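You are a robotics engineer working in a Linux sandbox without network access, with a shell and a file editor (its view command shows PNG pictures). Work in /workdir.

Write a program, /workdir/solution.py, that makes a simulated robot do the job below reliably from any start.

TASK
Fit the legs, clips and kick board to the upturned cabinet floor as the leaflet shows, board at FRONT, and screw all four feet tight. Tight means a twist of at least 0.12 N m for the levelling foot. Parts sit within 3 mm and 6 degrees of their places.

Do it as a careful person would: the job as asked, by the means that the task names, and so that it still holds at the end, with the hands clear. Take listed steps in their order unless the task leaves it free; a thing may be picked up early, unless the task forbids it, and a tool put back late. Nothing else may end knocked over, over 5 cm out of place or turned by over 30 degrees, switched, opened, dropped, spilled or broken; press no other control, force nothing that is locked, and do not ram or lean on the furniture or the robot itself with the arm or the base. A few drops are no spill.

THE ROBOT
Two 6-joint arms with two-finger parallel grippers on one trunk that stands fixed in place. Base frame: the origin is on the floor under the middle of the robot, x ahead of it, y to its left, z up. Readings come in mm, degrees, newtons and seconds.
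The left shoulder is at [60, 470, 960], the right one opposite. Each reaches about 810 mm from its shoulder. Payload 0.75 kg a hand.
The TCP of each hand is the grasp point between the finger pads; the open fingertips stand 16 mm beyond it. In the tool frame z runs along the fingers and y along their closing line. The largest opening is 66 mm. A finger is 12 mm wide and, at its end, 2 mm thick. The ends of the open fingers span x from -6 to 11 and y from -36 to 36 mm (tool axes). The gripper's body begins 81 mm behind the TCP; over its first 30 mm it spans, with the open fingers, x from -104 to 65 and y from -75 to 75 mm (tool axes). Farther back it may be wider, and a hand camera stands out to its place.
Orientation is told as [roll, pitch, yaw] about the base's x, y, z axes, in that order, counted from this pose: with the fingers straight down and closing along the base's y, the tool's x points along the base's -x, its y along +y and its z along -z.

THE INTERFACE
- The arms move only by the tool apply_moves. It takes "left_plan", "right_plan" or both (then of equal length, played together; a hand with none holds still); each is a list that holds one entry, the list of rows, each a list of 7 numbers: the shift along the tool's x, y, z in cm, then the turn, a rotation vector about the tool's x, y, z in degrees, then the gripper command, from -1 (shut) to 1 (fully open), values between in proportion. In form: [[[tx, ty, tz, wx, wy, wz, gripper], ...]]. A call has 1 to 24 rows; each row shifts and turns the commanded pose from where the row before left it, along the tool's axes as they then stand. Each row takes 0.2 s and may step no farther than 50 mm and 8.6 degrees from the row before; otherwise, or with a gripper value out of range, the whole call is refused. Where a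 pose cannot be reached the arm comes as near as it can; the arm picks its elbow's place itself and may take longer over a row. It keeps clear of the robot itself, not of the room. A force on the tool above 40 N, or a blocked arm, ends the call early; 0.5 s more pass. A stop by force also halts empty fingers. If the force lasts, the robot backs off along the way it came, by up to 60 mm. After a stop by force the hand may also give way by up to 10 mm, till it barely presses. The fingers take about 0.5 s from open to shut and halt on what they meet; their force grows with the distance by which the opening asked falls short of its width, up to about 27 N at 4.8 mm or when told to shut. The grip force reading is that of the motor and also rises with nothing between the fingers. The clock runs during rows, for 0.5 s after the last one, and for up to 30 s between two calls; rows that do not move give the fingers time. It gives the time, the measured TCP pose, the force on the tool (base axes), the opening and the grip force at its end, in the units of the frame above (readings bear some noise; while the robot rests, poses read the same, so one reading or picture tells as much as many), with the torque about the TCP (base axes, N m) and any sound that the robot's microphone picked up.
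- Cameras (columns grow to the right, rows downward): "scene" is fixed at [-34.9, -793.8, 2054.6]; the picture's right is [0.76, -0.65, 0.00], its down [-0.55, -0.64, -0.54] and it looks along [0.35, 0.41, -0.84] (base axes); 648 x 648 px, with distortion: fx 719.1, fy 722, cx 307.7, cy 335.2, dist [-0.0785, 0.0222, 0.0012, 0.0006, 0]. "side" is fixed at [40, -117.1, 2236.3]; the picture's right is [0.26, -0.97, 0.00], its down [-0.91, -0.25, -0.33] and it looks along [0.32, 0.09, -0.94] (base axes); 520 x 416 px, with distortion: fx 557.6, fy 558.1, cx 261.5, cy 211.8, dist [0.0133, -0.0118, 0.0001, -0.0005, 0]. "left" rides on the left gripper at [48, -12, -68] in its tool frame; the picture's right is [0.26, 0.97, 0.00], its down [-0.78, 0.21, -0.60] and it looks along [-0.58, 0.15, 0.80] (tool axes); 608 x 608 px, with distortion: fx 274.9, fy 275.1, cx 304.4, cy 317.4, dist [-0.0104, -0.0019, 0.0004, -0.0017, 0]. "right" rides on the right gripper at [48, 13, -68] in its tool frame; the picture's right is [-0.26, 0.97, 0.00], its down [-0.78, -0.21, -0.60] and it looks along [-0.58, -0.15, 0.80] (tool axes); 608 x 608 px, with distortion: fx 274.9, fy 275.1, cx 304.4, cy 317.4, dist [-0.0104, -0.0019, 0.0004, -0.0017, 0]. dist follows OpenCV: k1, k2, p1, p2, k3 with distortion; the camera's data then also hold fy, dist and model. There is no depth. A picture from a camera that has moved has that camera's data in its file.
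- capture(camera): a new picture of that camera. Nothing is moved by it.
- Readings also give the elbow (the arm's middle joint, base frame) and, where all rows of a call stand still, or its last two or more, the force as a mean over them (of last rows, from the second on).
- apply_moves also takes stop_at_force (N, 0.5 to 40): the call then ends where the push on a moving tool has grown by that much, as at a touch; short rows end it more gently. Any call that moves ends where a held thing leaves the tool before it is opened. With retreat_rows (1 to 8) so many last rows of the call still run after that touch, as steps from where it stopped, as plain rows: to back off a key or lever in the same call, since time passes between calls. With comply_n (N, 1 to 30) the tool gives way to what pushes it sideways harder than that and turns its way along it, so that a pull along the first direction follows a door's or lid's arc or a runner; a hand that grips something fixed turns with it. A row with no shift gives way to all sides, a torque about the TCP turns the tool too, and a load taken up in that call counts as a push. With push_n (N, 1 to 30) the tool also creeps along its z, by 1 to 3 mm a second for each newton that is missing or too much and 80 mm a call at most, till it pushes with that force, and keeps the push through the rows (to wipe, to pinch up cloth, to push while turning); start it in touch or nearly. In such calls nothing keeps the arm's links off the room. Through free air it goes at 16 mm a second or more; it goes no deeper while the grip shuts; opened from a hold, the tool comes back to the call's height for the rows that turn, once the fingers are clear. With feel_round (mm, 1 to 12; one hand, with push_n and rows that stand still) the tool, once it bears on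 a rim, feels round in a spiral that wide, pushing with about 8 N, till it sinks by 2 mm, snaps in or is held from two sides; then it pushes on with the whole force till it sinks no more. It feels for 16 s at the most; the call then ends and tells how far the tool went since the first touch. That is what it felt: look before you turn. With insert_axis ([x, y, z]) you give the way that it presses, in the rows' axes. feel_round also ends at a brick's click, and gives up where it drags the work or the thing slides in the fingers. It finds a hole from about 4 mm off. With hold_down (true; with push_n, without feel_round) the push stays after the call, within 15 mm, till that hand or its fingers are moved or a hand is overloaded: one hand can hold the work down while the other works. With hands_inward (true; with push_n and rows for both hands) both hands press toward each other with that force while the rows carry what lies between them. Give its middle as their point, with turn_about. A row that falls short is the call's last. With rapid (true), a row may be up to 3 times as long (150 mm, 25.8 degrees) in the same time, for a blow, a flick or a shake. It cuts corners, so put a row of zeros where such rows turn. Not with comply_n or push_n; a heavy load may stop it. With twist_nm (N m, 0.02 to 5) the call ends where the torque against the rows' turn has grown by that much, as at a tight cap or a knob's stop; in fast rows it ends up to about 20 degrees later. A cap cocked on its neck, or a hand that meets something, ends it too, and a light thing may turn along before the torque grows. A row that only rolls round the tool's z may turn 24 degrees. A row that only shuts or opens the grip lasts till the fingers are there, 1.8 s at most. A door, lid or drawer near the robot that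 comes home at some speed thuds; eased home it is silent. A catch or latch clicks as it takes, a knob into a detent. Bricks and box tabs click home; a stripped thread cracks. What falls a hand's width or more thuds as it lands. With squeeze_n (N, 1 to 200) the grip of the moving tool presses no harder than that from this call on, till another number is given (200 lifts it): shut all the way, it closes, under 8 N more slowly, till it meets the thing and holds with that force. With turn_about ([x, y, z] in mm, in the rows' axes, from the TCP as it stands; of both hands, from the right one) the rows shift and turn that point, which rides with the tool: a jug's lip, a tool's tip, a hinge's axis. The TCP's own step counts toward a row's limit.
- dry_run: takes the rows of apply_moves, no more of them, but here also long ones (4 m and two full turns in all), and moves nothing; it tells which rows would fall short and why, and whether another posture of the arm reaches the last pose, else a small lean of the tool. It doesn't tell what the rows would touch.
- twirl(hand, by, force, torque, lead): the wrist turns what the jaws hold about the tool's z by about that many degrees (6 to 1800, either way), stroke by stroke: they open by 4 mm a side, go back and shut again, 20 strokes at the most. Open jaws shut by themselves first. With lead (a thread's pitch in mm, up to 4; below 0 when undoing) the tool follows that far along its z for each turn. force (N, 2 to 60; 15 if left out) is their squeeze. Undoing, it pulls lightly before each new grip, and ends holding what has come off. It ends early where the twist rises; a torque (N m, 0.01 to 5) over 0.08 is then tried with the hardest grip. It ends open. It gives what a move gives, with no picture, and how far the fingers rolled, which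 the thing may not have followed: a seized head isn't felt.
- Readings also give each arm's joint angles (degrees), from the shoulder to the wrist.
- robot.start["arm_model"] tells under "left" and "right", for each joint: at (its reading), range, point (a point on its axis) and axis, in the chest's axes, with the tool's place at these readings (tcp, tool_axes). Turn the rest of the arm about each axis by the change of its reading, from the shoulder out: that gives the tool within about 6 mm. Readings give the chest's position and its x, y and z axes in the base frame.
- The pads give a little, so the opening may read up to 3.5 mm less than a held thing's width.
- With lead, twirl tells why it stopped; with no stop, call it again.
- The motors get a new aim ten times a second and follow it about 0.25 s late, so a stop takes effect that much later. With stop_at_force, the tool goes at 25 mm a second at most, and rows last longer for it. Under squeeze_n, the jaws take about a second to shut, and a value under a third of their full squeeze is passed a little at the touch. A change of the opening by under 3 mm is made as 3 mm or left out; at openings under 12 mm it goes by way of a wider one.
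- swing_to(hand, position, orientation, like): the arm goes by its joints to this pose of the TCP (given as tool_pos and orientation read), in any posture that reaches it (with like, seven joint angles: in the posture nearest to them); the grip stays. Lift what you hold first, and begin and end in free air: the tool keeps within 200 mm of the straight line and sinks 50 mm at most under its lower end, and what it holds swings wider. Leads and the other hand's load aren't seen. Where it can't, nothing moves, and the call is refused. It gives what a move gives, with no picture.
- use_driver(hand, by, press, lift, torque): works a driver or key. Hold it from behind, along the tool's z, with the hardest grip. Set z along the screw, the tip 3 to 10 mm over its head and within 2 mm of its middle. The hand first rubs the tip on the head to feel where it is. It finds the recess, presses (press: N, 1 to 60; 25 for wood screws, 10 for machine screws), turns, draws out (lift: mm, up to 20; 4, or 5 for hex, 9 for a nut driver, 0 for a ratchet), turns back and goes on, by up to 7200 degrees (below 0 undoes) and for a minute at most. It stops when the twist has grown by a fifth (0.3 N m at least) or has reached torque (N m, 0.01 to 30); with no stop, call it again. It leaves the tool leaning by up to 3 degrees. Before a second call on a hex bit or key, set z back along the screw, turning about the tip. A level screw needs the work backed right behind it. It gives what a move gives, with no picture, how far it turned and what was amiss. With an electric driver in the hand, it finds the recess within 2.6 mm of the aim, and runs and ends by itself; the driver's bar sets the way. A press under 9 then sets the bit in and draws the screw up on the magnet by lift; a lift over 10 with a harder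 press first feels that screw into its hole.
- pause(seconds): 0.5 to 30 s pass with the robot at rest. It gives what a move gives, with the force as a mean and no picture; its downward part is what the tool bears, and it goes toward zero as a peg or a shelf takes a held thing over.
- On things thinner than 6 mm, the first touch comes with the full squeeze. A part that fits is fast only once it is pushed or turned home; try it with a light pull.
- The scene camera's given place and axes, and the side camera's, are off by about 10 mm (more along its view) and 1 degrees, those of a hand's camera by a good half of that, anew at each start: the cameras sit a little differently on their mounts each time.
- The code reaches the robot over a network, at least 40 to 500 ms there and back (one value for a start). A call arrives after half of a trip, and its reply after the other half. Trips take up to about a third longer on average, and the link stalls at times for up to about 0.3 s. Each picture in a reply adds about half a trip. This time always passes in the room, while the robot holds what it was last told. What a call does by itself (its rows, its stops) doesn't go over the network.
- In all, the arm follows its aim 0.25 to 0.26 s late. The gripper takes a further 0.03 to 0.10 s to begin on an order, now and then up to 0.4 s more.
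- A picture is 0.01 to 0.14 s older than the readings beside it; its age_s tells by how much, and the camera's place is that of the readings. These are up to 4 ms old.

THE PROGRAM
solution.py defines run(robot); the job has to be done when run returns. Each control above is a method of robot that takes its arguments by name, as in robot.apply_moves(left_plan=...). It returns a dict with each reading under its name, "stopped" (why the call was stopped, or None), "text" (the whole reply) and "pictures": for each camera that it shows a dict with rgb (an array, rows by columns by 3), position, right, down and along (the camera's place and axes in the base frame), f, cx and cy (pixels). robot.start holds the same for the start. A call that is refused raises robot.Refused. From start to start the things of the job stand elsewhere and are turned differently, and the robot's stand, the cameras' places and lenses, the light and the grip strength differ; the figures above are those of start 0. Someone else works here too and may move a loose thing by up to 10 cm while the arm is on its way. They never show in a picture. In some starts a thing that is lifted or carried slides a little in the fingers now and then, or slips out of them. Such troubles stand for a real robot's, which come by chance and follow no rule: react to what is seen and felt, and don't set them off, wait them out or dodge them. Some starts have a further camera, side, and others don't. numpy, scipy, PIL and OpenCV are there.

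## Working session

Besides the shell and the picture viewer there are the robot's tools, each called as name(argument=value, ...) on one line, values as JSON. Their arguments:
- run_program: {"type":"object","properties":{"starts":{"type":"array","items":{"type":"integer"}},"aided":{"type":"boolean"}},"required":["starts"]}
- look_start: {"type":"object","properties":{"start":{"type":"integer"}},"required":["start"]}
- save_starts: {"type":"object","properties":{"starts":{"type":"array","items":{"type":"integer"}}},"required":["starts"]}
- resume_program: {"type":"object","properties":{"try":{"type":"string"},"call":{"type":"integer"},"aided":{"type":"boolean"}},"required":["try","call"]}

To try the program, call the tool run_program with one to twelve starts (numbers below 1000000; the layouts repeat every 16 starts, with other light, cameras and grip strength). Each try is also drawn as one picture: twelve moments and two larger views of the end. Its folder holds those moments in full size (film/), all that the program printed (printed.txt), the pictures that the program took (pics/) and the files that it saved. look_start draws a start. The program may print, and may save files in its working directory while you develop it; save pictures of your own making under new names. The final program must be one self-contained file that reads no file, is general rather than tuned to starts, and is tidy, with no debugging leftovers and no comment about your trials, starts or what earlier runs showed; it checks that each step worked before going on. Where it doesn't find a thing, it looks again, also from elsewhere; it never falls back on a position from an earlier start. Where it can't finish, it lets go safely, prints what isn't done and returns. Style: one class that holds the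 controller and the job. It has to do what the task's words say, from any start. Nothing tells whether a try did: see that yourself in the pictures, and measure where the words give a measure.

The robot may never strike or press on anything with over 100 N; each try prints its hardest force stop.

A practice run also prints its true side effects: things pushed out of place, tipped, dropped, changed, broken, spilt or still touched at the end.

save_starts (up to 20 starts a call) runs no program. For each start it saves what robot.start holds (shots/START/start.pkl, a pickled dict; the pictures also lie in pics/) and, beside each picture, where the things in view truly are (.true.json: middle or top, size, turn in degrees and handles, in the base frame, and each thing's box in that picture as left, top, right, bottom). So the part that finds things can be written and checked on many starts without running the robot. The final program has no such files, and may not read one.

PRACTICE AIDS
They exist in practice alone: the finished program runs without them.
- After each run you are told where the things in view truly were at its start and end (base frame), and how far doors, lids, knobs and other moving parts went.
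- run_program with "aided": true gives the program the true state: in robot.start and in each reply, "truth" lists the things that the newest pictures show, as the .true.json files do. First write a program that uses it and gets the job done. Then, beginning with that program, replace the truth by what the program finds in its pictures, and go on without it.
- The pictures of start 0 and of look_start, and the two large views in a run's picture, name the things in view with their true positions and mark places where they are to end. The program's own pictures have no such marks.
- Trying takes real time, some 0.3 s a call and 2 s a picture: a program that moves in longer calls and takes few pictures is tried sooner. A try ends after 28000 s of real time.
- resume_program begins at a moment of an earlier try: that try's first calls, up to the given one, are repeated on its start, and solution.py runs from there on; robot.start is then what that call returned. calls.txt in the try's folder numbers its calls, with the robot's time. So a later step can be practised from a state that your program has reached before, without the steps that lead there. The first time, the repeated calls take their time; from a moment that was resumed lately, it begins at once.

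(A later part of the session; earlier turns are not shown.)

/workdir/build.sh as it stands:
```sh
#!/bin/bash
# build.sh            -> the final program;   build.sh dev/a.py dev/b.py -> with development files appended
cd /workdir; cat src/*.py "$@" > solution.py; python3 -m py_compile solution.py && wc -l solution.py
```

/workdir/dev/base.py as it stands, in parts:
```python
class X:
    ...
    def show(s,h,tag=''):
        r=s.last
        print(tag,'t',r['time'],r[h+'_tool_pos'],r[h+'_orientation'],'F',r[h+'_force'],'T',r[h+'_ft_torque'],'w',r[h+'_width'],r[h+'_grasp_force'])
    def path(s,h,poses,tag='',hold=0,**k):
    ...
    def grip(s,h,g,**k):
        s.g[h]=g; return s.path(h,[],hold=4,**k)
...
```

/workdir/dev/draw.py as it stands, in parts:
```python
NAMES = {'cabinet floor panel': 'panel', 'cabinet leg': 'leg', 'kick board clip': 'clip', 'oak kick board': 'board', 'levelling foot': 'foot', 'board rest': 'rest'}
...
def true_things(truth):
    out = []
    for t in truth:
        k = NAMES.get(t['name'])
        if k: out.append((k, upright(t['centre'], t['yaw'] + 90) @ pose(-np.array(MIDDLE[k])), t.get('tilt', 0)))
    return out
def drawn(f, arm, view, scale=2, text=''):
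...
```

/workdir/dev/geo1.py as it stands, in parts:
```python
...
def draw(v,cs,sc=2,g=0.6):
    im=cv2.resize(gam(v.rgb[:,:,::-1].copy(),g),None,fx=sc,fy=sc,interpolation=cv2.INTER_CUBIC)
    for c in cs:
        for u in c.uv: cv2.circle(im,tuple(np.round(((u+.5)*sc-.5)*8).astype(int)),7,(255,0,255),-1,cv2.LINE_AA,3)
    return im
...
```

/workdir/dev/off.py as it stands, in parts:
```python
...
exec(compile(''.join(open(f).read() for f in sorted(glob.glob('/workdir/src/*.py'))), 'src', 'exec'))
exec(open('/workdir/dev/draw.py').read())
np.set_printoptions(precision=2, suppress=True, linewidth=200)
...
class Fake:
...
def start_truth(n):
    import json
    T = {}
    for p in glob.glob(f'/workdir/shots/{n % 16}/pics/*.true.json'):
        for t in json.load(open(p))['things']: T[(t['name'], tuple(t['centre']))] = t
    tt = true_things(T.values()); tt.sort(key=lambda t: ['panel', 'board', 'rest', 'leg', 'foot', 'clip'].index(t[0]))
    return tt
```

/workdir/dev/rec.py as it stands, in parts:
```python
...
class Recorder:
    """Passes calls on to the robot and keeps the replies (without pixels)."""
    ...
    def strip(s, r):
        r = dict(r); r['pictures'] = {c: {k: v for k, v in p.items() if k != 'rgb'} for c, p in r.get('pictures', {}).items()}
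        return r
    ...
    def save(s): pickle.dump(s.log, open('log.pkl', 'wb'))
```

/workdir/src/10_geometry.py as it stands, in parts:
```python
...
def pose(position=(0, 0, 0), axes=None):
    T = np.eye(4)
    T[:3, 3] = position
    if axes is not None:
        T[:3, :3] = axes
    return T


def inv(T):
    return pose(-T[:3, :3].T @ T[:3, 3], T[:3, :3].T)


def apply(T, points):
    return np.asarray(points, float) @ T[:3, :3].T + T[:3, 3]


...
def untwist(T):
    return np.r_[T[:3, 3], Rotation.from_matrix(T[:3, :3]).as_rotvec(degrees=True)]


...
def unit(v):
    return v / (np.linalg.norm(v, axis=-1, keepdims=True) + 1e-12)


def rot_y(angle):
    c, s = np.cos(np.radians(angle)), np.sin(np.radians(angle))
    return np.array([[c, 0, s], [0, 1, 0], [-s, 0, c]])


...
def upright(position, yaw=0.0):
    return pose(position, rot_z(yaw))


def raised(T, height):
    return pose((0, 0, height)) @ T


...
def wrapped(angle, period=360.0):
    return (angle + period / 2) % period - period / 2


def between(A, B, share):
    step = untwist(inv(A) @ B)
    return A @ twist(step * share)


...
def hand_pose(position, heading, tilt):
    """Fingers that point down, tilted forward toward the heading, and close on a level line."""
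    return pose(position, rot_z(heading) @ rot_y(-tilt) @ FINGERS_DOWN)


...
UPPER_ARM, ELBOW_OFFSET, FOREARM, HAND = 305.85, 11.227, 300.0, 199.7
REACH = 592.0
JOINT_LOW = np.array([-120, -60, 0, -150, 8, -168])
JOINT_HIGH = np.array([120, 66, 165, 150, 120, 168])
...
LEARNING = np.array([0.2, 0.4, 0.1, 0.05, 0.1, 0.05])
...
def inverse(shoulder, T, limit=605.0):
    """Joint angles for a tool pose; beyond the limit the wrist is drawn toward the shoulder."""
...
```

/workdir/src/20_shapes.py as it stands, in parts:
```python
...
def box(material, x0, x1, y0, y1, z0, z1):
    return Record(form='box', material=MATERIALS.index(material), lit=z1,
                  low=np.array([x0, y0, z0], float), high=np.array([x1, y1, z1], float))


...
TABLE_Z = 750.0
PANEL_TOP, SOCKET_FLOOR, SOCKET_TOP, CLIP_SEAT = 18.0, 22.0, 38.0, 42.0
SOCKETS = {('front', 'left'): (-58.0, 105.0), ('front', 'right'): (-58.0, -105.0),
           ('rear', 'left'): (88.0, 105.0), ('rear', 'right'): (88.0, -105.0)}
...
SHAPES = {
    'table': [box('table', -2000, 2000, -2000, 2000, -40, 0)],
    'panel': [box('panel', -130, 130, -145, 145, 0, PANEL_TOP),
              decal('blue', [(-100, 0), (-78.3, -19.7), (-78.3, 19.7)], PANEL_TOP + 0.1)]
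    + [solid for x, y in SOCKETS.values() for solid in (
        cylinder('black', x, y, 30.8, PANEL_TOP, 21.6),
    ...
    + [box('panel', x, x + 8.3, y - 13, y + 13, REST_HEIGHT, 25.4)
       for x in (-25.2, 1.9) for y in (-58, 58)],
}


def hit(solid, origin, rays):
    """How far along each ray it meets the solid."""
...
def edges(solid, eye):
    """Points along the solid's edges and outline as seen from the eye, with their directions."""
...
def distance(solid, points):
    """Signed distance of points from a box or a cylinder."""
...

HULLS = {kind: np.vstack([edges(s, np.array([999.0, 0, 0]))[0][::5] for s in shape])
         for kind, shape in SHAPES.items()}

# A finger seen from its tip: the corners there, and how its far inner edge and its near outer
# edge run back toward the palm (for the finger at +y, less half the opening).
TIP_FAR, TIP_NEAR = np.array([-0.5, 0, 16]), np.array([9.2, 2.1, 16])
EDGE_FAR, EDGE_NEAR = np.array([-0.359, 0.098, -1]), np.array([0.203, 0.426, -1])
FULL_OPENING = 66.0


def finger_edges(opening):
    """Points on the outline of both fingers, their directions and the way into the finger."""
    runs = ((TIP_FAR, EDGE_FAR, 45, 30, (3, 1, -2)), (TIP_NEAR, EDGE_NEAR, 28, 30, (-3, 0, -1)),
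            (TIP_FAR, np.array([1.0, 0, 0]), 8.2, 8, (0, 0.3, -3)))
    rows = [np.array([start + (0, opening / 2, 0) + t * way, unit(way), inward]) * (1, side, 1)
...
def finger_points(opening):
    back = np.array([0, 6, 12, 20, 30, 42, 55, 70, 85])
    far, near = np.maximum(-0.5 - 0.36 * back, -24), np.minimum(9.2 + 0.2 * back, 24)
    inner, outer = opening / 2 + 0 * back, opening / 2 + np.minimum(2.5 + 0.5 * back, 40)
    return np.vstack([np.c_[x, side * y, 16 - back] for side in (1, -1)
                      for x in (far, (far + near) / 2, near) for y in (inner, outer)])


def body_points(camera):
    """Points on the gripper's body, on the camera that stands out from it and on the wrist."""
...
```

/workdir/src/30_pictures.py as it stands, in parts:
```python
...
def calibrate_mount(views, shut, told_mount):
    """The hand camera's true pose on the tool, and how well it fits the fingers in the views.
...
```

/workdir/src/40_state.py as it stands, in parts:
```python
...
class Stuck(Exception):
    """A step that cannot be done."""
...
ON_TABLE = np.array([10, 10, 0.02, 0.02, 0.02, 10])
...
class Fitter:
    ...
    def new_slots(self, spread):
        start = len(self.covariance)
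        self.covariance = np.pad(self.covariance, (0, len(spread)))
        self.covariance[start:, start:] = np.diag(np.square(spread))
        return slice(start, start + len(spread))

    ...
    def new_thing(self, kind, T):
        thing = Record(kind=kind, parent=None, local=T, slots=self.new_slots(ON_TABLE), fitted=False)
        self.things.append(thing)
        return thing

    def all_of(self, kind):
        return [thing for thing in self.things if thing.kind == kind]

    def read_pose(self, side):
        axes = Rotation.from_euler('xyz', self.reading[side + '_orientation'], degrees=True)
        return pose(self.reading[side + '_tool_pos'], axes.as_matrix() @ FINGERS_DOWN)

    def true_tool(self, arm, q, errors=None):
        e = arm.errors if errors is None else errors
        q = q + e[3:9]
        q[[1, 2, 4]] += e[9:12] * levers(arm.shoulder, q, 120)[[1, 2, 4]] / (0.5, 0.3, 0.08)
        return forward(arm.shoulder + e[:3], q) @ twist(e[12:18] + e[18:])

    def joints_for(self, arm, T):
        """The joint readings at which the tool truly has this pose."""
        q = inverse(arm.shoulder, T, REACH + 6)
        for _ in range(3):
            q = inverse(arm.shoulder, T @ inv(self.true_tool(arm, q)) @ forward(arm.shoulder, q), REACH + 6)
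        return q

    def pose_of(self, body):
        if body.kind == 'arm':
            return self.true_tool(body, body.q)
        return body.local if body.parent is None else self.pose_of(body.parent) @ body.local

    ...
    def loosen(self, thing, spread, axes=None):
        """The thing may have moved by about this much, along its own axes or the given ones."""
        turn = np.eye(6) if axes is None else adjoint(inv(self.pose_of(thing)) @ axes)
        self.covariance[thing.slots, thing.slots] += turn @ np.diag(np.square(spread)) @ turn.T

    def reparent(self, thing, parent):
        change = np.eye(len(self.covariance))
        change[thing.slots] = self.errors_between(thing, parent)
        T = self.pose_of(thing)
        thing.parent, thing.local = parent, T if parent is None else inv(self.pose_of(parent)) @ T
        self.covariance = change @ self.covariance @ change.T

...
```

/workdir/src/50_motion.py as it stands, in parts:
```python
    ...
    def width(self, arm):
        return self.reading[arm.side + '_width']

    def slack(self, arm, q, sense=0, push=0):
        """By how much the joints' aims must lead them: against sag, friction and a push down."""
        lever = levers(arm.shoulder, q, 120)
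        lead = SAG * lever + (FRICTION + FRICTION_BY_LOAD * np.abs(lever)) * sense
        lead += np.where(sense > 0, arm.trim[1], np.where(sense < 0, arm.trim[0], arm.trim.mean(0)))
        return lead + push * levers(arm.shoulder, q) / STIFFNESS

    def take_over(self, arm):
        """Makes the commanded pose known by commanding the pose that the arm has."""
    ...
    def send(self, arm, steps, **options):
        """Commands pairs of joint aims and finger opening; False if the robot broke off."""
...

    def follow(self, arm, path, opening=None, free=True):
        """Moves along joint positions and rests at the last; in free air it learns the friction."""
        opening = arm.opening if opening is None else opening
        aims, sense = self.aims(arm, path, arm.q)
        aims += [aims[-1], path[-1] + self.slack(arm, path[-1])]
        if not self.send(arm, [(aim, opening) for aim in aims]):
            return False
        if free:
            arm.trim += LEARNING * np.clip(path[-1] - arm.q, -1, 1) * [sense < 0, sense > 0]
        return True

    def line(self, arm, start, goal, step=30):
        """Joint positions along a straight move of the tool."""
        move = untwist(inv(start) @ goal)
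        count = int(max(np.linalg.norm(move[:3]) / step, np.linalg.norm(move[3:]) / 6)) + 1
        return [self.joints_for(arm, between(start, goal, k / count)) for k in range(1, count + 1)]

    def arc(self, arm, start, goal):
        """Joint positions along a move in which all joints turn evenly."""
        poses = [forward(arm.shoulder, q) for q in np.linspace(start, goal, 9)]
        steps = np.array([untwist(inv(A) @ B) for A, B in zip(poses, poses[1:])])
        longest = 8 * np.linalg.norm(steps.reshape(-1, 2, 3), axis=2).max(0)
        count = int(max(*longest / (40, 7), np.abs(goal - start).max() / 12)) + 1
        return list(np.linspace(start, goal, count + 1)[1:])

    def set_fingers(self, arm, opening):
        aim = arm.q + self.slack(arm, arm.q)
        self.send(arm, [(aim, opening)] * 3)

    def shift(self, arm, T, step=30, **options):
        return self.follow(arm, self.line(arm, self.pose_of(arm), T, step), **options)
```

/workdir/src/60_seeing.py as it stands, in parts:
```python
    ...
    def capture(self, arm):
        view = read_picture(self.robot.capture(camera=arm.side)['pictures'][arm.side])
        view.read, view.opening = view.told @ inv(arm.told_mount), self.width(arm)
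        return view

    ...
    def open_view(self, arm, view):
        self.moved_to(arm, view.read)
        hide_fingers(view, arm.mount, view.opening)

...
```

View /workdir/v/a.png

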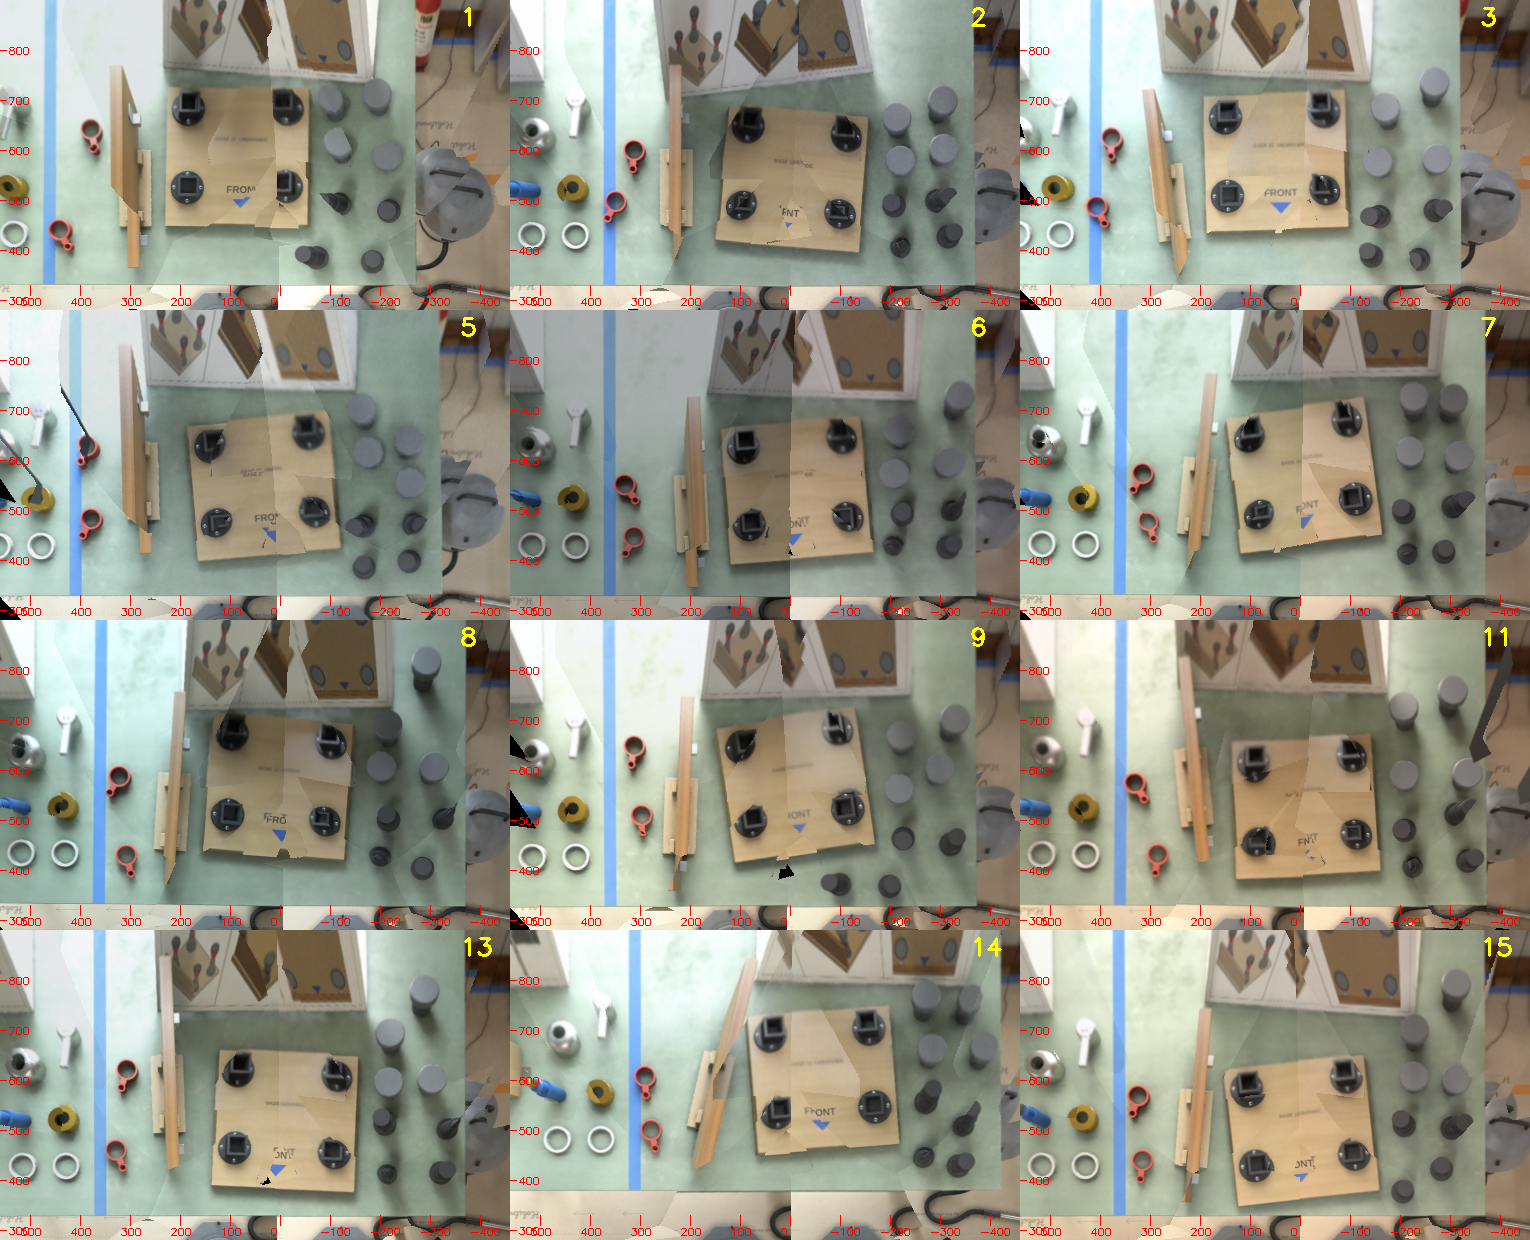

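```bash
cd /workdir
python3 - <<'E'
import re
p='/workdir/src/20_shapes.py'; s=open(p).read()
s=s.replace('''HULLS = {kind: np.vstack([edges(s, np.array([999.0, 0, 0]))[0][::5] for s in shape])
         for kind, shape in SHAPES.items()}
''','''HULLS = {kind: np.vstack([edges(s, np.array([999.0, 0, 0]))[0][::5] for s in shape])
         for kind, shape in SHAPES.items()}
BOUNDS = {kind: box('other', *np.c_[hull.min(0), hull.max(0)].ravel()) for kind, hull in HULLS.items()}


def gaps(kind, T, points, far=40.0):
    """How far points are from a thing at pose T; farther ones count as that far."""
    local, out = apply(inv(T), points), np.full(len(points), far)
    near = ((local > BOUNDS[kind].low - far) & (local < BOUNDS[kind].high + far)).all(1)
    if near.any():
        out[near] = np.min([distance(s, local[near]) for s in SHAPES[kind] if s.form != 'decal'], 0)
    return np.minimum(out, far)

''')
s=s.replace('''       for x in (-25.2, 1.9) for y in (-58, 58)],
}
''','''       for x in (-25.2, 1.9) for y in (-58, 58)],
    'leaflet': [box('other', 0, 100, -190, 190, 0, 300)],
}
LEAFLET = pose((145, 0, 0), rot_y(12))
''')
s+='''def grips(point, pad, turns, tilts, period):
    """Tool poses on a part that bring a point of the pads to a point of the part.

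    Those that differ by a turn under which the part looks the same belong to one family.
    """
    pairs = [(turn, tilt) for turn in turns for tilt in tilts]
    return Record(poses=np.array([hand_pose(point, *pair) @ pose(-np.array(pad)) for pair in pairs]),
                  family=np.array([1000 * (turn % period) + tilt for turn, tilt in pairs]))


# Of each part: its width in the grip, the opening with which the fingers go round it, the tilt
# of the hand that suits it, how high above its grip the hand looks at it, and the grips.
ALL_ROUND = range(0, 360, 10)
PARTS = {
    'leg': Record(width=32, opening=54, tilt=35, hover=65, period=90,
                  grips=grips((0, 0, 48), (3, 0, 0), ALL_ROUND, range(25, 61, 5), 90)),
    'clip': Record(width=40, opening=60, tilt=15, hover=40, period=360,
                   grips=grips((0, 0, 10), (4.5, 0, 10), [t for t in ALL_ROUND if abs(wrapped(t, 180)) <= 50],
                               range(0, 46, 5), 360)),
    'foot': Record(width=52, opening=66, tilt=20, hover=40, period=10,
                   grips=grips((0, 0, 31), (3.5, 0, 4), ALL_ROUND, range(0, 56, 5), 10)),
    'board': Record(width=15.5, opening=44, tilt=10, hover=50, period=360,
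                    grips=grips((-7.7, 0, 78), (3, 0, 0), (90, 270), range(-10, 36, 5), 360)),
}


'''
open(p,'w').write(s)
p='/workdir/src/40_state.py'; s=open(p).read()
s=s.replace("Record(kind=kind, parent=None, local=T, slots=self.new_slots(ON_TABLE), fitted=False)","Record(kind=kind, slots=self.new_slots(ON_TABLE), parent=None, local=T, fitted=False,\n                       seen=False, missed=False)")
s=s.replace('''    def read_pose(self, side):''','''    @property
    def panel(self):
        return self.all_of('panel')[0]

    def read_pose(self, side):''')
open(p,'w').write(s)
E
cat > src/70_planning.py <<'E'
    # ------------------------------------------------------------ planning

    def obstacles(self, without=None):
        return ([(thing.kind, self.pose_of(thing)) for thing in self.things if thing is not without]
                + [('table', pose((0, 0, TABLE_Z)))]
                + [('leaflet', self.pose_of(panel) @ LEAFLET) for panel in self.all_of('panel')])

    def room(self, arm, tools, opening, obstacles, load=()):
        """The gaps that the hand and the points of its load leave to each obstacle at each pose."""
        points = np.vstack([finger_points(opening), body_points(arm.mount), np.reshape(load, (-1, 3))])
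        cloud = (points @ tools[:, :3, :3].transpose(0, 2, 1) + tools[:, None, :3, 3]).reshape(-1, 3)
        return np.array([gaps(kind, T, cloud).reshape(len(tools), -1).min(1) for kind, T in obstacles])

    def strain(self, arm, tools, tilt):
        """A cost for each tool pose: of reaching far, of twisting the wrist and of another tilt."""
        fingers, wrists = tools[:, :3, 2], tools[:, :3, 3] - HAND * tools[:, :3, 2] - arm.shoulder
        spare = REACH - np.linalg.norm(wrists, axis=1)
        outward = unit(wrists * (1, 1, 0))
        twisted = np.degrees(np.arccos(np.clip((np.cross(tools[:, :3, 1], (0, 0, 1)) * outward).sum(1), -1, 1)))
        tilted = np.degrees(np.arccos(-fingers[:, 2].clip(-1, 1)))
        cost = 2 * np.exp(-spare.clip(0) / 8) + (twisted / 50) ** 2 + ((tilted - tilt) / 20) ** 2
        return np.where((spare > 0) & (twisted < 150), cost, np.inf)

    def within_limits(self, arm, T):
        q = inverse(arm.shoulder, T)
        return (q > JOINT_LOW).all() and (q < JOINT_HIGH).all()

    def grip_costs(self, arm, thing, T, rough=False):
        """The cost of each grip on the thing at pose T; a rough one leaves the surroundings out."""
        part = PARTS[thing.kind]
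        tools = T @ part.grips.poses
        cost = self.strain(arm, tools, part.tilt)
        usable = np.flatnonzero(cost < np.inf)
        if len(usable) and not rough:
            room = self.room(arm, tools[usable], part.opening, self.obstacles(thing) + [(thing.kind, T)])
            fine = (room.min(0) > 2) & [self.within_limits(arm, tool) for tool in tools[usable]]
            cost[usable] += np.where(fine, ((7 / room.clip(2)) ** 2).sum(0), np.inf)
        return cost

    def plan_carry(self, thing, start, goal, taking=None, giving=None, rough=False):
        """The best arm and grip for taking the thing from one pose to another."""
        grips = PARTS[thing.kind].grips
        best = Record(cost=np.inf)
        for k, arm in enumerate(self.arms):
            first = taking[k] if taking else self.grip_costs(arm, thing, start, rough)
            last = giving[k] if giving else self.grip_costs(arm, thing, goal, rough)
            total = np.where(grips.family[:, None] == grips.family, first[:, None] + last, np.inf)
            i, j = np.unravel_index(np.argmin(total), total.shape)
            if total[i, j] < best.cost:
                best = Record(cost=total[i, j], arm=arm, grip=grips.poses[i], goal=goal)
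        return best

    def free_spots(self, thing):
        """Poses on the panel at which the thing can stand clear of all others."""
        kind, panel = thing.kind, self.pose_of(self.panel)
        if kind == 'board':
            spots = [upright((-110, y, PANEL_TOP)) for y in range(-90, 91, 15)]
        else:
            spots = [upright((x, y, PANEL_TOP), yaw) for x in range(-105, 60, 15) for y in range(-60, 61, 15)
                     for yaw in range(0, PARTS[kind].period, 30)]
        hull = HULLS[kind] * (1, 1, 0) + HULLS[kind].clip(6) * (0, 0, 1)
        others = [(kind, T) for kind, T in self.obstacles(thing)]
        return [panel @ spot for spot in spots
                if all(gaps(other, T, apply(panel @ spot, hull)).min() > 5 for other, T in others)]

    def plan_route(self, thing, goal):
        """The first carry on the thing's way to the goal: straight there, or to a spot between."""
        start = self.pose_of(thing)
        taking, giving = ([self.grip_costs(arm, thing, T) for arm in self.arms] for T in (start, goal))
        best = self.plan_carry(thing, start, goal, taking, giving)
        best.direct, extra = True, 6
        if best.cost < extra + 6:
            return best

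        def by_way_of(spot, rough):
            there = [self.grip_costs(arm, thing, spot, rough) for arm in self.arms]
            first = self.plan_carry(thing, start, spot, taking, there)
            first.cost += self.plan_carry(thing, spot, goal, there, giving).cost + extra
            first.direct = False
            return first

        spots = self.free_spots(thing)
        bounds = np.array([by_way_of(spot, True).cost for spot in spots])
        for count, k in enumerate(np.argsort(bounds)):
            if bounds[k] >= best.cost or (count > 8 and best.cost < np.inf):
                break
            best = min(best, by_way_of(spots[k], False), key=lambda plan: plan.cost)
        return best

    def travel(self, arm, goal, opening=None):
        """Goes up, across at the lowest height that clears everything, and down to the goal."""
        start, obstacles = self.pose_of(arm), self.obstacles(arm.held)
        load = apply(arm.held.local, HULLS[arm.held.kind]) if arm.held else ()
        for height in np.arange(min(start[2, 3], goal[2, 3]), TABLE_Z + 330, 15).tolist() + [TABLE_Z + 330]:
            up, over = (raised(T, max(0, height - T[2, 3])) for T in (start, goal))
            corner = self.joints_for(arm, up)
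            across = self.arc(arm, corner, self.joints_for(arm, over))
            tools = np.array([self.true_tool(arm, q) for q in [corner] + across])
            if self.room(arm, tools, FULL_OPENING, obstacles, load).min() > 22:
                break
        rise = self.line(arm, start, up) + [corner] if up[2, 3] > start[2, 3] else []
        sink = [across[-1]] + self.line(arm, over, goal) if over[2, 3] > goal[2, 3] else []
        return self.follow(arm, rise + across + sink, opening)

E
cat > dev/t7.py <<'E'
exec(open('/workdir/dev/off.py').read())
L=load('runs/007_start1')
def desc(f,p,th):
    if p.cost==np.inf: return 'NONE'
    T=f.pose_of(th)@p.grip; return f"{p.arm.side[0]}{np.degrees(np.arccos(-T[2,2])):.0f}/{p.cost:.0f}"+('' if p.direct else '>(%d,%d)'%tuple((inv(f.pose_of(f.panel))@p.goal)[:2,3]))
for n in map(int,sys.argv[1:]):
    f=Fitter(Fake(L)); t0=time.time()
    for k,T,_ in start_truth(n): f.new_thing(k,T)
    P=f.pose_of(f.panel); out=[]
    def do(kind,goal):
        loose=[t for t in f.all_of(kind) if not t.fitted]; th=min(loose,key=lambda t:np.linalg.norm(f.pose_of(t)[:2,3]-(300,0)))
        s=''
        for _ in range(3):
            p=f.plan_route(th,goal); s+=desc(f,p,th)+' '
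            if p.cost==np.inf: break
            th.local=p.goal
            if p.direct: break
        th.local=goal; th.fitted=True; out.append(kind[0]+':'+s)
    order=[('rear','left'),('rear','right'),('front','left'),('front','right')]
    for s in order: do('leg',P@pose((*SOCKETS[s],SOCKET_FLOOR)))
    for s in order[2:]: do('clip',P@pose((*SOCKETS[s],CLIP_SEAT)))
    do('board',P@pose((-104,0,18)))
    for s in order: do('foot',P@pose((*SOCKETS[s],100)))
    print(n,P[:2,3],f'{time.time()-t0:.0f}s','| '.join(out),flush=True)
E
export OMP_NUM_THREADS=1; (python3 dev/t7.py 0 1 2 3 4 5 6 7 > /tmp/a.txt 2>&1 &  python3 dev/t7.py 8 9 10 11 12 13 14 15 > /tmp/b.txt 2>&1; wait); cat /tmp/a.txt /tmp/b.txt
```

```text
0 [559. -24.] 6s l:r35/11>(-30,0) l40/3 | l:r35/2 | l:r45/4 | l:r30/2 | c:l5/8 | c:l10/27>(-105,15) r10/8 | b:l10/18>(-110,45) r20/4 | f:r30/19>(15,0) l40/8 | f:r35/4 | f:r40/7 | f:r25/3 
1 [577.  83.] 6s l:l35/2 | l:r60/12 | l:l55/6 | l:r35/2 | c:l0/7 | c:l25/13 | b:l10/8 | f:NONE | f:r55/10 | f:NONE | f:r30/4 
2 [537.  -7.] 7s l:r35/10>(-105,29) l40/2 | l:r35/3 | l:r45/3 | l:r35/2 | c:l5/7 | c:l40/16 | b:l10/9 | f:r20/27>(-15,-15) l35/15 | f:r35/5 | f:r45/7 | f:r20/3 
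3 [567.  49.] 9s l:l40/2 | l:r45/5 | l:r35/10>(-60,-30) l35/2 | l:r35/2 | c:l0/7 | c:l35/15 | b:l10/9 | f:NONE | f:r50/8 | f:NONE | f:r30/4 
4 [524.  -3.] 6s l:r30/10>(-45,15) l35/2 | l:r35/3 | l:r40/3 | l:r35/2 | c:l0/7 | c:l45/17 | b:l10/10 | f:r30/34>(-30,-14) l35/9 | f:r30/4 | f:r40/5 | f:NONE 
5 [540.  33.] 5s l:l45/3 | l:r40/3 | l:r50/4 | l:r30/2 | c:l5/8 | c:l40/17 | b:l10/10 | f:r30/19>(0,-30) l30/5 | f:r40/6 | f:r50/8 | f:r35/4 
6 [534. -12.] 5s l:r30/10>(-30,0) l35/2 | l:r35/2 | l:r40/2 | l:r30/2 | c:l5/8 | c:l5/25>(-105,29) r10/8 | b:l15/11 | f:r30/37>(-30,-15) l40/11 | f:r35/4 | f:r35/5 | f:r25/3 
7 [560.  -7.] 6s l:r25/12>(-60,-15) l40/3 | l:r45/3 | l:r40/2 | l:r30/2 | c:l10/9 | c:l10/28>(-105,30) r15/9 | b:l10/19>(-110,45) l20/3 | f:r30/22>(0,15) l30/8 | f:r40/6 | f:r40/7 | f:r25/3 
8 [559.   4.] 5s l:r30/11>(-45,-14) l40/2 | l:r40/3 | l:r50/4 | l:r35/2 | c:l10/9 | c:l40/18 | b:l10/9 | f:r30/23>(0,-15) l40/10 | f:r35/4 | f:r50/9 | f:NONE 
9 [564. -10.] 5s l:l35/2 | l:r45/3 | l:r45/4 | l:r35/2 | c:l10/11 | c:l15/28>(-105,15) r10/8 | b:l10/20>(-110,45) l20/3 | f:r40/28>(0,15) l30/9 | f:r40/6 | f:r40/6 | f:r20/3 
10 [538.  47.] 4s l:l45/4 | l:r45/6 | l:r55/6 | l:r35/2 | c:l0/7 | c:l30/14 | b:l10/9 | f:r30/28>(0,-44) l30/5 | f:r40/6 | f:r55/10 | f:NONE 
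11 [520.  -9.] 5s l:r35/10>(0,0) l35/2 | l:r30/2 | l:r40/2 | l:r30/2 | c:l5/8 | c:l5/24>(-105,15) r5/8 | b:l5/13 | f:r10/24>(-30,-15) l35/9 | f:r30/4 | f:r45/9 | f:r35/4 
12 [537. -12.] 7s l:r35/11>(-105,30) l40/2 | l:r30/3 | l:r45/3 | l:r35/2 | c:l5/8 | c:l40/17 | b:l10/9 | f:r20/28>(-15,-15) l35/16 | f:r45/7 | f:r45/7 | f:r20/3 
13 [514. -11.] 6s l:r35/10>(-105,-30) l35/2 | l:r35/2 | l:r40/3 | l:r35/2 | c:l0/7 | c:l40/16 | b:l5/11 | f:r20/23>(-30,-15) l35/10 | f:r25/3 | f:r45/8 | f:r40/6 
14 [591. -64.] 5s l:NONE | l:r40/2 | l:r35/3 | l:r30/2 | c:l20/10 | c:l25/34>(-105,30) r10/8 | b:NONE | f:NONE | f:r40/5 | f:r40/7 | f:r30/4 
15 [494.  -3.] 6s l:r35/10>(15,0) l30/2 | l:r30/3 | l:r35/2 | l:r35/2 | c:l5/8 | c:l45/18 | b:l10/19>(-109,44) l10/2 | f:r25/20>(-30,0) l25/6 | f:r25/3 | f:r35/5 | f:r45/6 
```

```bash
cd /workdir; python3 - <<'E'
p='/workdir/src/50_motion.py'; s=open(p).read()
old=s[s.index("    def follow(self"):s.index("    def line(self")]
new='''    def follow(self, arm, path, opening=None, free=True, rest=True):
        """Moves along joint positions and rests at the last; in free air it learns the friction."""
        opening = arm.opening if opening is None else opening
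        aims, sense = self.aims(arm, path, arm.q)
        aims += [aims[-1], path[-1] + self.slack(arm, path[-1])] if rest else []
        if not self.send(arm, [(aim, opening) for aim in aims]):
            return False
        if free:
            arm.trim += LEARNING * np.clip(path[-1] - arm.q, -1, 1) * [sense < 0, sense > 0]
        return True

'''
s=s.replace(old,new)
s=s.rstrip('\n')+'''

    def miss(self, arm, T):
        """How far the tool is from a pose: sideways, upward and in angle."""
        now = self.pose_of(arm)
        return (np.linalg.norm(now[:2, 3] - T[:2, 3]), now[2, 3] - T[2, 3],
                np.linalg.norm(untwist(inv(now) @ T)[3:]))

    def settle(self, arm, T, sideways=0.8, upward=2.0):
        """Repeats a short move until the soft joints have truly come to the pose."""
        for _ in range(5):
            off, above, angle = self.miss(arm, T)
            log('   settle', np.array([off, above, angle]))
            if off < sideways and abs(above) < upward and angle < 1:
                return
            self.shift(arm, T, 10)

    def press(self, arm, T, force):
        """Sinks to a pose, pushes down there with about this force, and lets the push go."""
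        path = self.line(arm, self.pose_of(arm), T, 5)
        aims, sense = self.aims(arm, path, arm.q)
        pushes = np.linspace(0, force, int(force / 3) + 2)[1:].tolist() + [force] * 2
        aims += [path[-1] + self.slack(arm, path[-1], sense, push) for push in pushes]
        self.send(arm, [(aim, arm.opening) for aim in aims])
        log('   pressed', np.array(self.miss(arm, T)), self.reading[arm.side + '_force'], self.reading[arm.side + '_ft_torque'])
        self.set_fingers(arm, arm.opening)

'''
open(p,'w').write(s)
E
cat > src/80_handling.py <<'E'
    # ------------------------------------------------------------ handling

    def look(self, arm):
        view = self.capture(arm)
        self.open_view(arm, view)
        for thing in self.things:
            if thing is arm.held:
                self.loosen(thing, IN_HAND, self.pose_of(arm))
            elif not thing.fitted:
                self.loosen(thing, AT_REST)
        self.fit(arm, view)
        return view

    def pick(self, arm, thing, grip):
        part = PARTS[thing.kind]
        self.travel(arm, raised(self.pose_of(thing) @ grip, part.hover), part.opening)
        self.look(arm)
        self.settle(arm, raised(self.pose_of(thing) @ grip, part.hover), 2, 6)
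        self.shift(arm, raised(self.pose_of(thing) @ grip, 4), 15)
        self.look(arm)
        self.settle(arm, self.pose_of(thing) @ grip, 1.2, 1.5)
        self.set_fingers(arm, 0)
        log('   width', self.width(arm), self.reading[arm.side + '_grasp_force'])
        self.reparent(thing, arm)
        arm.held = thing
        self.loosen(thing, (1, 2, 1, 2, 2, 2), self.pose_of(arm))
        self.shift(arm, raised(self.pose_of(arm), 12), 10, free=False)
        self.look(arm)

    def tool_for(self, arm, goal):
        """The tool's pose at which the thing in the hand has the goal's, or one that looks the same."""
        thing = arm.held
        period = PARTS[thing.kind].period
        tools = np.array([goal @ upright((0, 0, 0), turn) @ inv(thing.local) for turn in range(0, 360, period)])
        cost = self.strain(arm, tools, 0)
        room = self.room(arm, tools, PARTS[thing.kind].opening, self.obstacles(thing))
        cost += ((7 / room.clip(0.5)) ** 2).sum(0)
        return np.argmin(cost) * period

    def lower(self, arm, place, entry, force):
        """Brings the held thing over a place on the panel and down to it; it meets it entry mm up."""
        thing = arm.held
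        place = place @ upright((0, 0, 0), self.tool_for(arm, self.pose_of(self.panel) @ place))

        def tool(height):
            return raised(self.pose_of(self.panel) @ place, height) @ inv(thing.local)

        self.travel(arm, tool(entry + 20))
        self.look(arm)
        self.shift(arm, tool(entry + 8), 10)
        self.look(arm)
        self.settle(arm, tool(entry + 6), 0.7, 2.5)
        self.press(arm, tool(0), force)
        self.loosen(self.panel, (1, 1, 0, 0, 0, 0.3))
        self.look(arm)
        log('   seat', untwist(inv(self.pose_of(self.panel) @ place) @ self.pose_of(thing)))

    def release(self, arm, parent):
        thing = arm.held
        self.reparent(thing, parent)
        arm.held = None
        self.set_fingers(arm, PARTS[thing.kind].opening)
        self.loosen(thing, (1, 1, 1, 2, 2, 2))
        self.shift(arm, raised(self.pose_of(arm), 30), 10, free=False)
        self.look(arm)
        log('   released', untwist(thing.local))

    def park(self, arm):
        self.travel(arm, hand_pose((260, 450 * arm.outward, 1040), 0, 0))

    def fetch(self, thing, place):
        while True:
            plan = self.plan_route(thing, self.pose_of(self.panel) @ place)
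            if plan.cost == np.inf:
                raise Stuck('no way')
            log('plan', thing.kind, plan.arm.side, plan.cost, plan.direct, np.degrees(np.arccos(-plan.grip[2, 2])))
            for other in self.arms:
                if other is not plan.arm and self.pose_of(other)[0, 3] > 275:
                    self.park(other)
            spot = inv(self.pose_of(self.panel)) @ plan.goal
            self.pick(plan.arm, thing, plan.grip)
            if plan.direct:
                return plan.arm
            self.lower(plan.arm, spot, 0, 1)
            self.release(plan.arm, self.panel)

    def prepare(self):
        for arm in self.arms:
            self.take_over(arm)
        self.park(self.arms[1])
        for arm in self.arms:
            views = []
            for (x, y, z), heading, tilt in SURVEY:
                self.travel(arm, hand_pose((x, y * arm.outward, z), heading * arm.outward, tilt))
                views.append(self.capture(arm))
                if len(views) == 1:
                    self.set_fingers(arm, 0)
                    shut = self.capture(arm)
                    self.set_fingers(arm, FULL_OPENING)
            arm.mount, share = calibrate_mount(views, shut, arm.told_mount)
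            log('mount', arm.side, untwist(inv(arm.told_mount) @ arm.mount), share)
            for view in views:
                self.open_view(arm, view)
                self.fit(arm, view)
            self.park(arm)


IN_HAND = (1.5, 0.1, 1.5, 0.3, 3, 0.3)
AT_REST = (0.1, 0.1, 0, 0, 0, 0.05)
SURVEY = (((400, 170, 1020), -30, -5), ((440, 290, 990), 0, -5), ((520, 230, 960), -10, -5))
E
cat > dev/wrap.py <<'E'

# ---- development: logging, checkpoints, drawings
LOG = open('debug.txt', 'w'); R = None
def log(*a):
    print(f'[{R.n}]' if R else '', *[round(x, 2) if isinstance(x, (float, np.floating)) else x for x in a], file=LOG, flush=True)
exec(open('/workdir/dev/draw.py').read())
_fit = Fitter.fit
def fit(self, arm, view):
    s = _fit(self, arm, view)
    log('  fit', arm.side, ' '.join(f'{self.things[i].kind[0]}{i}:{v[0]:.2f}/{v[1]}' for i, v in s.items()), 'MISSED', [f'{t.kind}{i}' for i, t in enumerate(self.things) if t.missed])
    cv2.imwrite(f'fit_{R.n:04d}_{sum(1 for x in os.listdir(".") if x.startswith(f"fit_{R.n:04d}"))}.jpg', drawn(self, arm, view, 1.5, str(R.n))[:700], [1, 88])
    return s
Fitter.fit = fit
def checkpoint(f, name):
    d = {k: v for k, v in f.__dict__.items() if k != 'robot'}
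    pickle.dump((R.n, d), open(f'cp_{name}.pkl', 'wb')); log('CHECKPOINT', name, 'call', R.n, 'time', f.reading['time'])
def begin(robot):
    global R
    R = Recorder(robot)
    if robot.start['time'] > 0.5:
        f = Fitter.__new__(Fitter); R.n, d = pickle.load(open(open('/workdir/resume.txt').read().strip(), 'rb')); f.__dict__.update(d); f.robot = R
        log('resumed', f.reading['time'], robot.start['time']); f.resumed = True
    else:
        f = Fitter(R); f.resumed = False
    return f
def from_truth(f):
    tt = true_things(R.truth); tt.sort(key=lambda t: ['panel', 'board', 'rest', 'leg', 'foot', 'clip'].index(t[0]))
    for k, T, _ in tt: f.new_thing(k, T)
    log('things', [k for k, _, _ in tt])
def show_truth(kinds=('panel',)):
    for t in R.truth or []:
        if NAMES.get(t['name']) in kinds: log('   truth', {k: v for k, v in t.items() if k not in ('box', 'size', 'handles')})
E
cat > dev/x2.py <<'E'

def run(robot):
    f = begin(robot)
    try:
        from_truth(f); f.prepare(); checkpoint(f, 'surveyed')
        for k, s in enumerate([('rear', 'right'), ('front', 'right')]):
            th = min([t for t in f.all_of('leg') if not t.fitted], key=lambda t: np.linalg.norm(f.pose_of(t)[:2, 3] - (300, 0)))
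            place = pose((*SOCKETS[s], SOCKET_FLOOR))
            arm = f.fetch(th, place); checkpoint(f, f'held{k}')
            f.lower(arm, place, 16, (8, 20)[k]); show_truth(('panel', 'leg'))
            f.release(arm, f.panel); th.fitted = True; show_truth(('panel', 'leg')); checkpoint(f, f'leg{k}')
        f.park(arm)
    except Exception: log(traceback.format_exc())
    finally: R.save()
E
./build.sh dev/rec.py dev/wrap.py dev/x2.py
```

```text
1181 solution.py
```

run_program(starts=[0], aided=true)

```text
start 0: the program ran to its end; ended at 109 s after 70 calls; force stops 0; side effects: none; picture: runs/008_start0/film.png
truly, at the start (base frame, mm): cabinet floor panel middle [559.0, -24.0, 769.0], turned -92.0 degrees; cabinet leg middle [375.0, -182.0, 793.0], turned -89.0 degrees; cabinet leg middle [414.0, -253.0, 793.0], turned -71.0 degrees; cabinet leg middle [506.0, -218.0, 793.0], turned -86.0 degrees; cabinet leg middle [500.0, -291.0, 793.0], turned -103.0 degrees; kick board clip middle [498.0, 341.0, 757.0], turned -118.0 degrees; kick board clip middle [617.0, 315.0, 757.0], turned -62.0 degrees; oak kick board middle [499.0, 194.0, 804.0], turned 165.0 degrees; levelling foot middle [588.0, -225.0, 768.0], turned -110.0 degrees; levelling foot middle [593.0, -304.0, 768.0], turned -95.0 degrees; levelling foot middle [694.0, -227.0, 768.0], turned -84.0 degrees; levelling foot middle [702.0, -318.0, 768.0], turned -82.0 degrees; board rest middle [501.0, 201.0, 763.0], turned 165.0 degrees
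truly, at the end (base frame, mm): cabinet floor panel middle [559.0, -24.0, 769.0], turned -92.0 degrees; cabinet leg middle [644.0, -132.0, 815.0], turned -92.0 degrees; cabinet leg middle [498.0, -127.0, 815.0], turned -92.0 degrees; cabinet leg middle [506.0, -218.0, 793.0], turned -86.0 degrees; cabinet leg middle [500.0, -291.0, 793.0], turned -103.0 degrees; kick board clip middle [498.0, 341.0, 757.0], turned -118.0 degrees; kick board clip middle [617.0, 315.0, 757.0], turned -62.0 degrees; oak kick board middle [499.0, 194.0, 804.0], turned 165.0 degrees; levelling foot middle [588.0, -225.0, 768.0], turned -110.0 degrees; levelling foot middle [593.0, -304.0, 768.0], turned -95.0 degrees; levelling foot middle [694.0, -227.0, 768.0], turned -84.0 degrees; levelling foot middle [702.0, -318.0, 768.0], turned -82.0 degrees; bearing ring middle [430.0, 425.0, 754.0], turned -90.0 degrees; bearing ring middle [430.0, 510.0, 754.0], turned -90.0 degrees; faucet cartridge middle [518.0, 510.0, 782.0], turned -90.0 degrees; cartridge nut middle [520.0, 425.0, 759.0], turned -90.0 degrees
```

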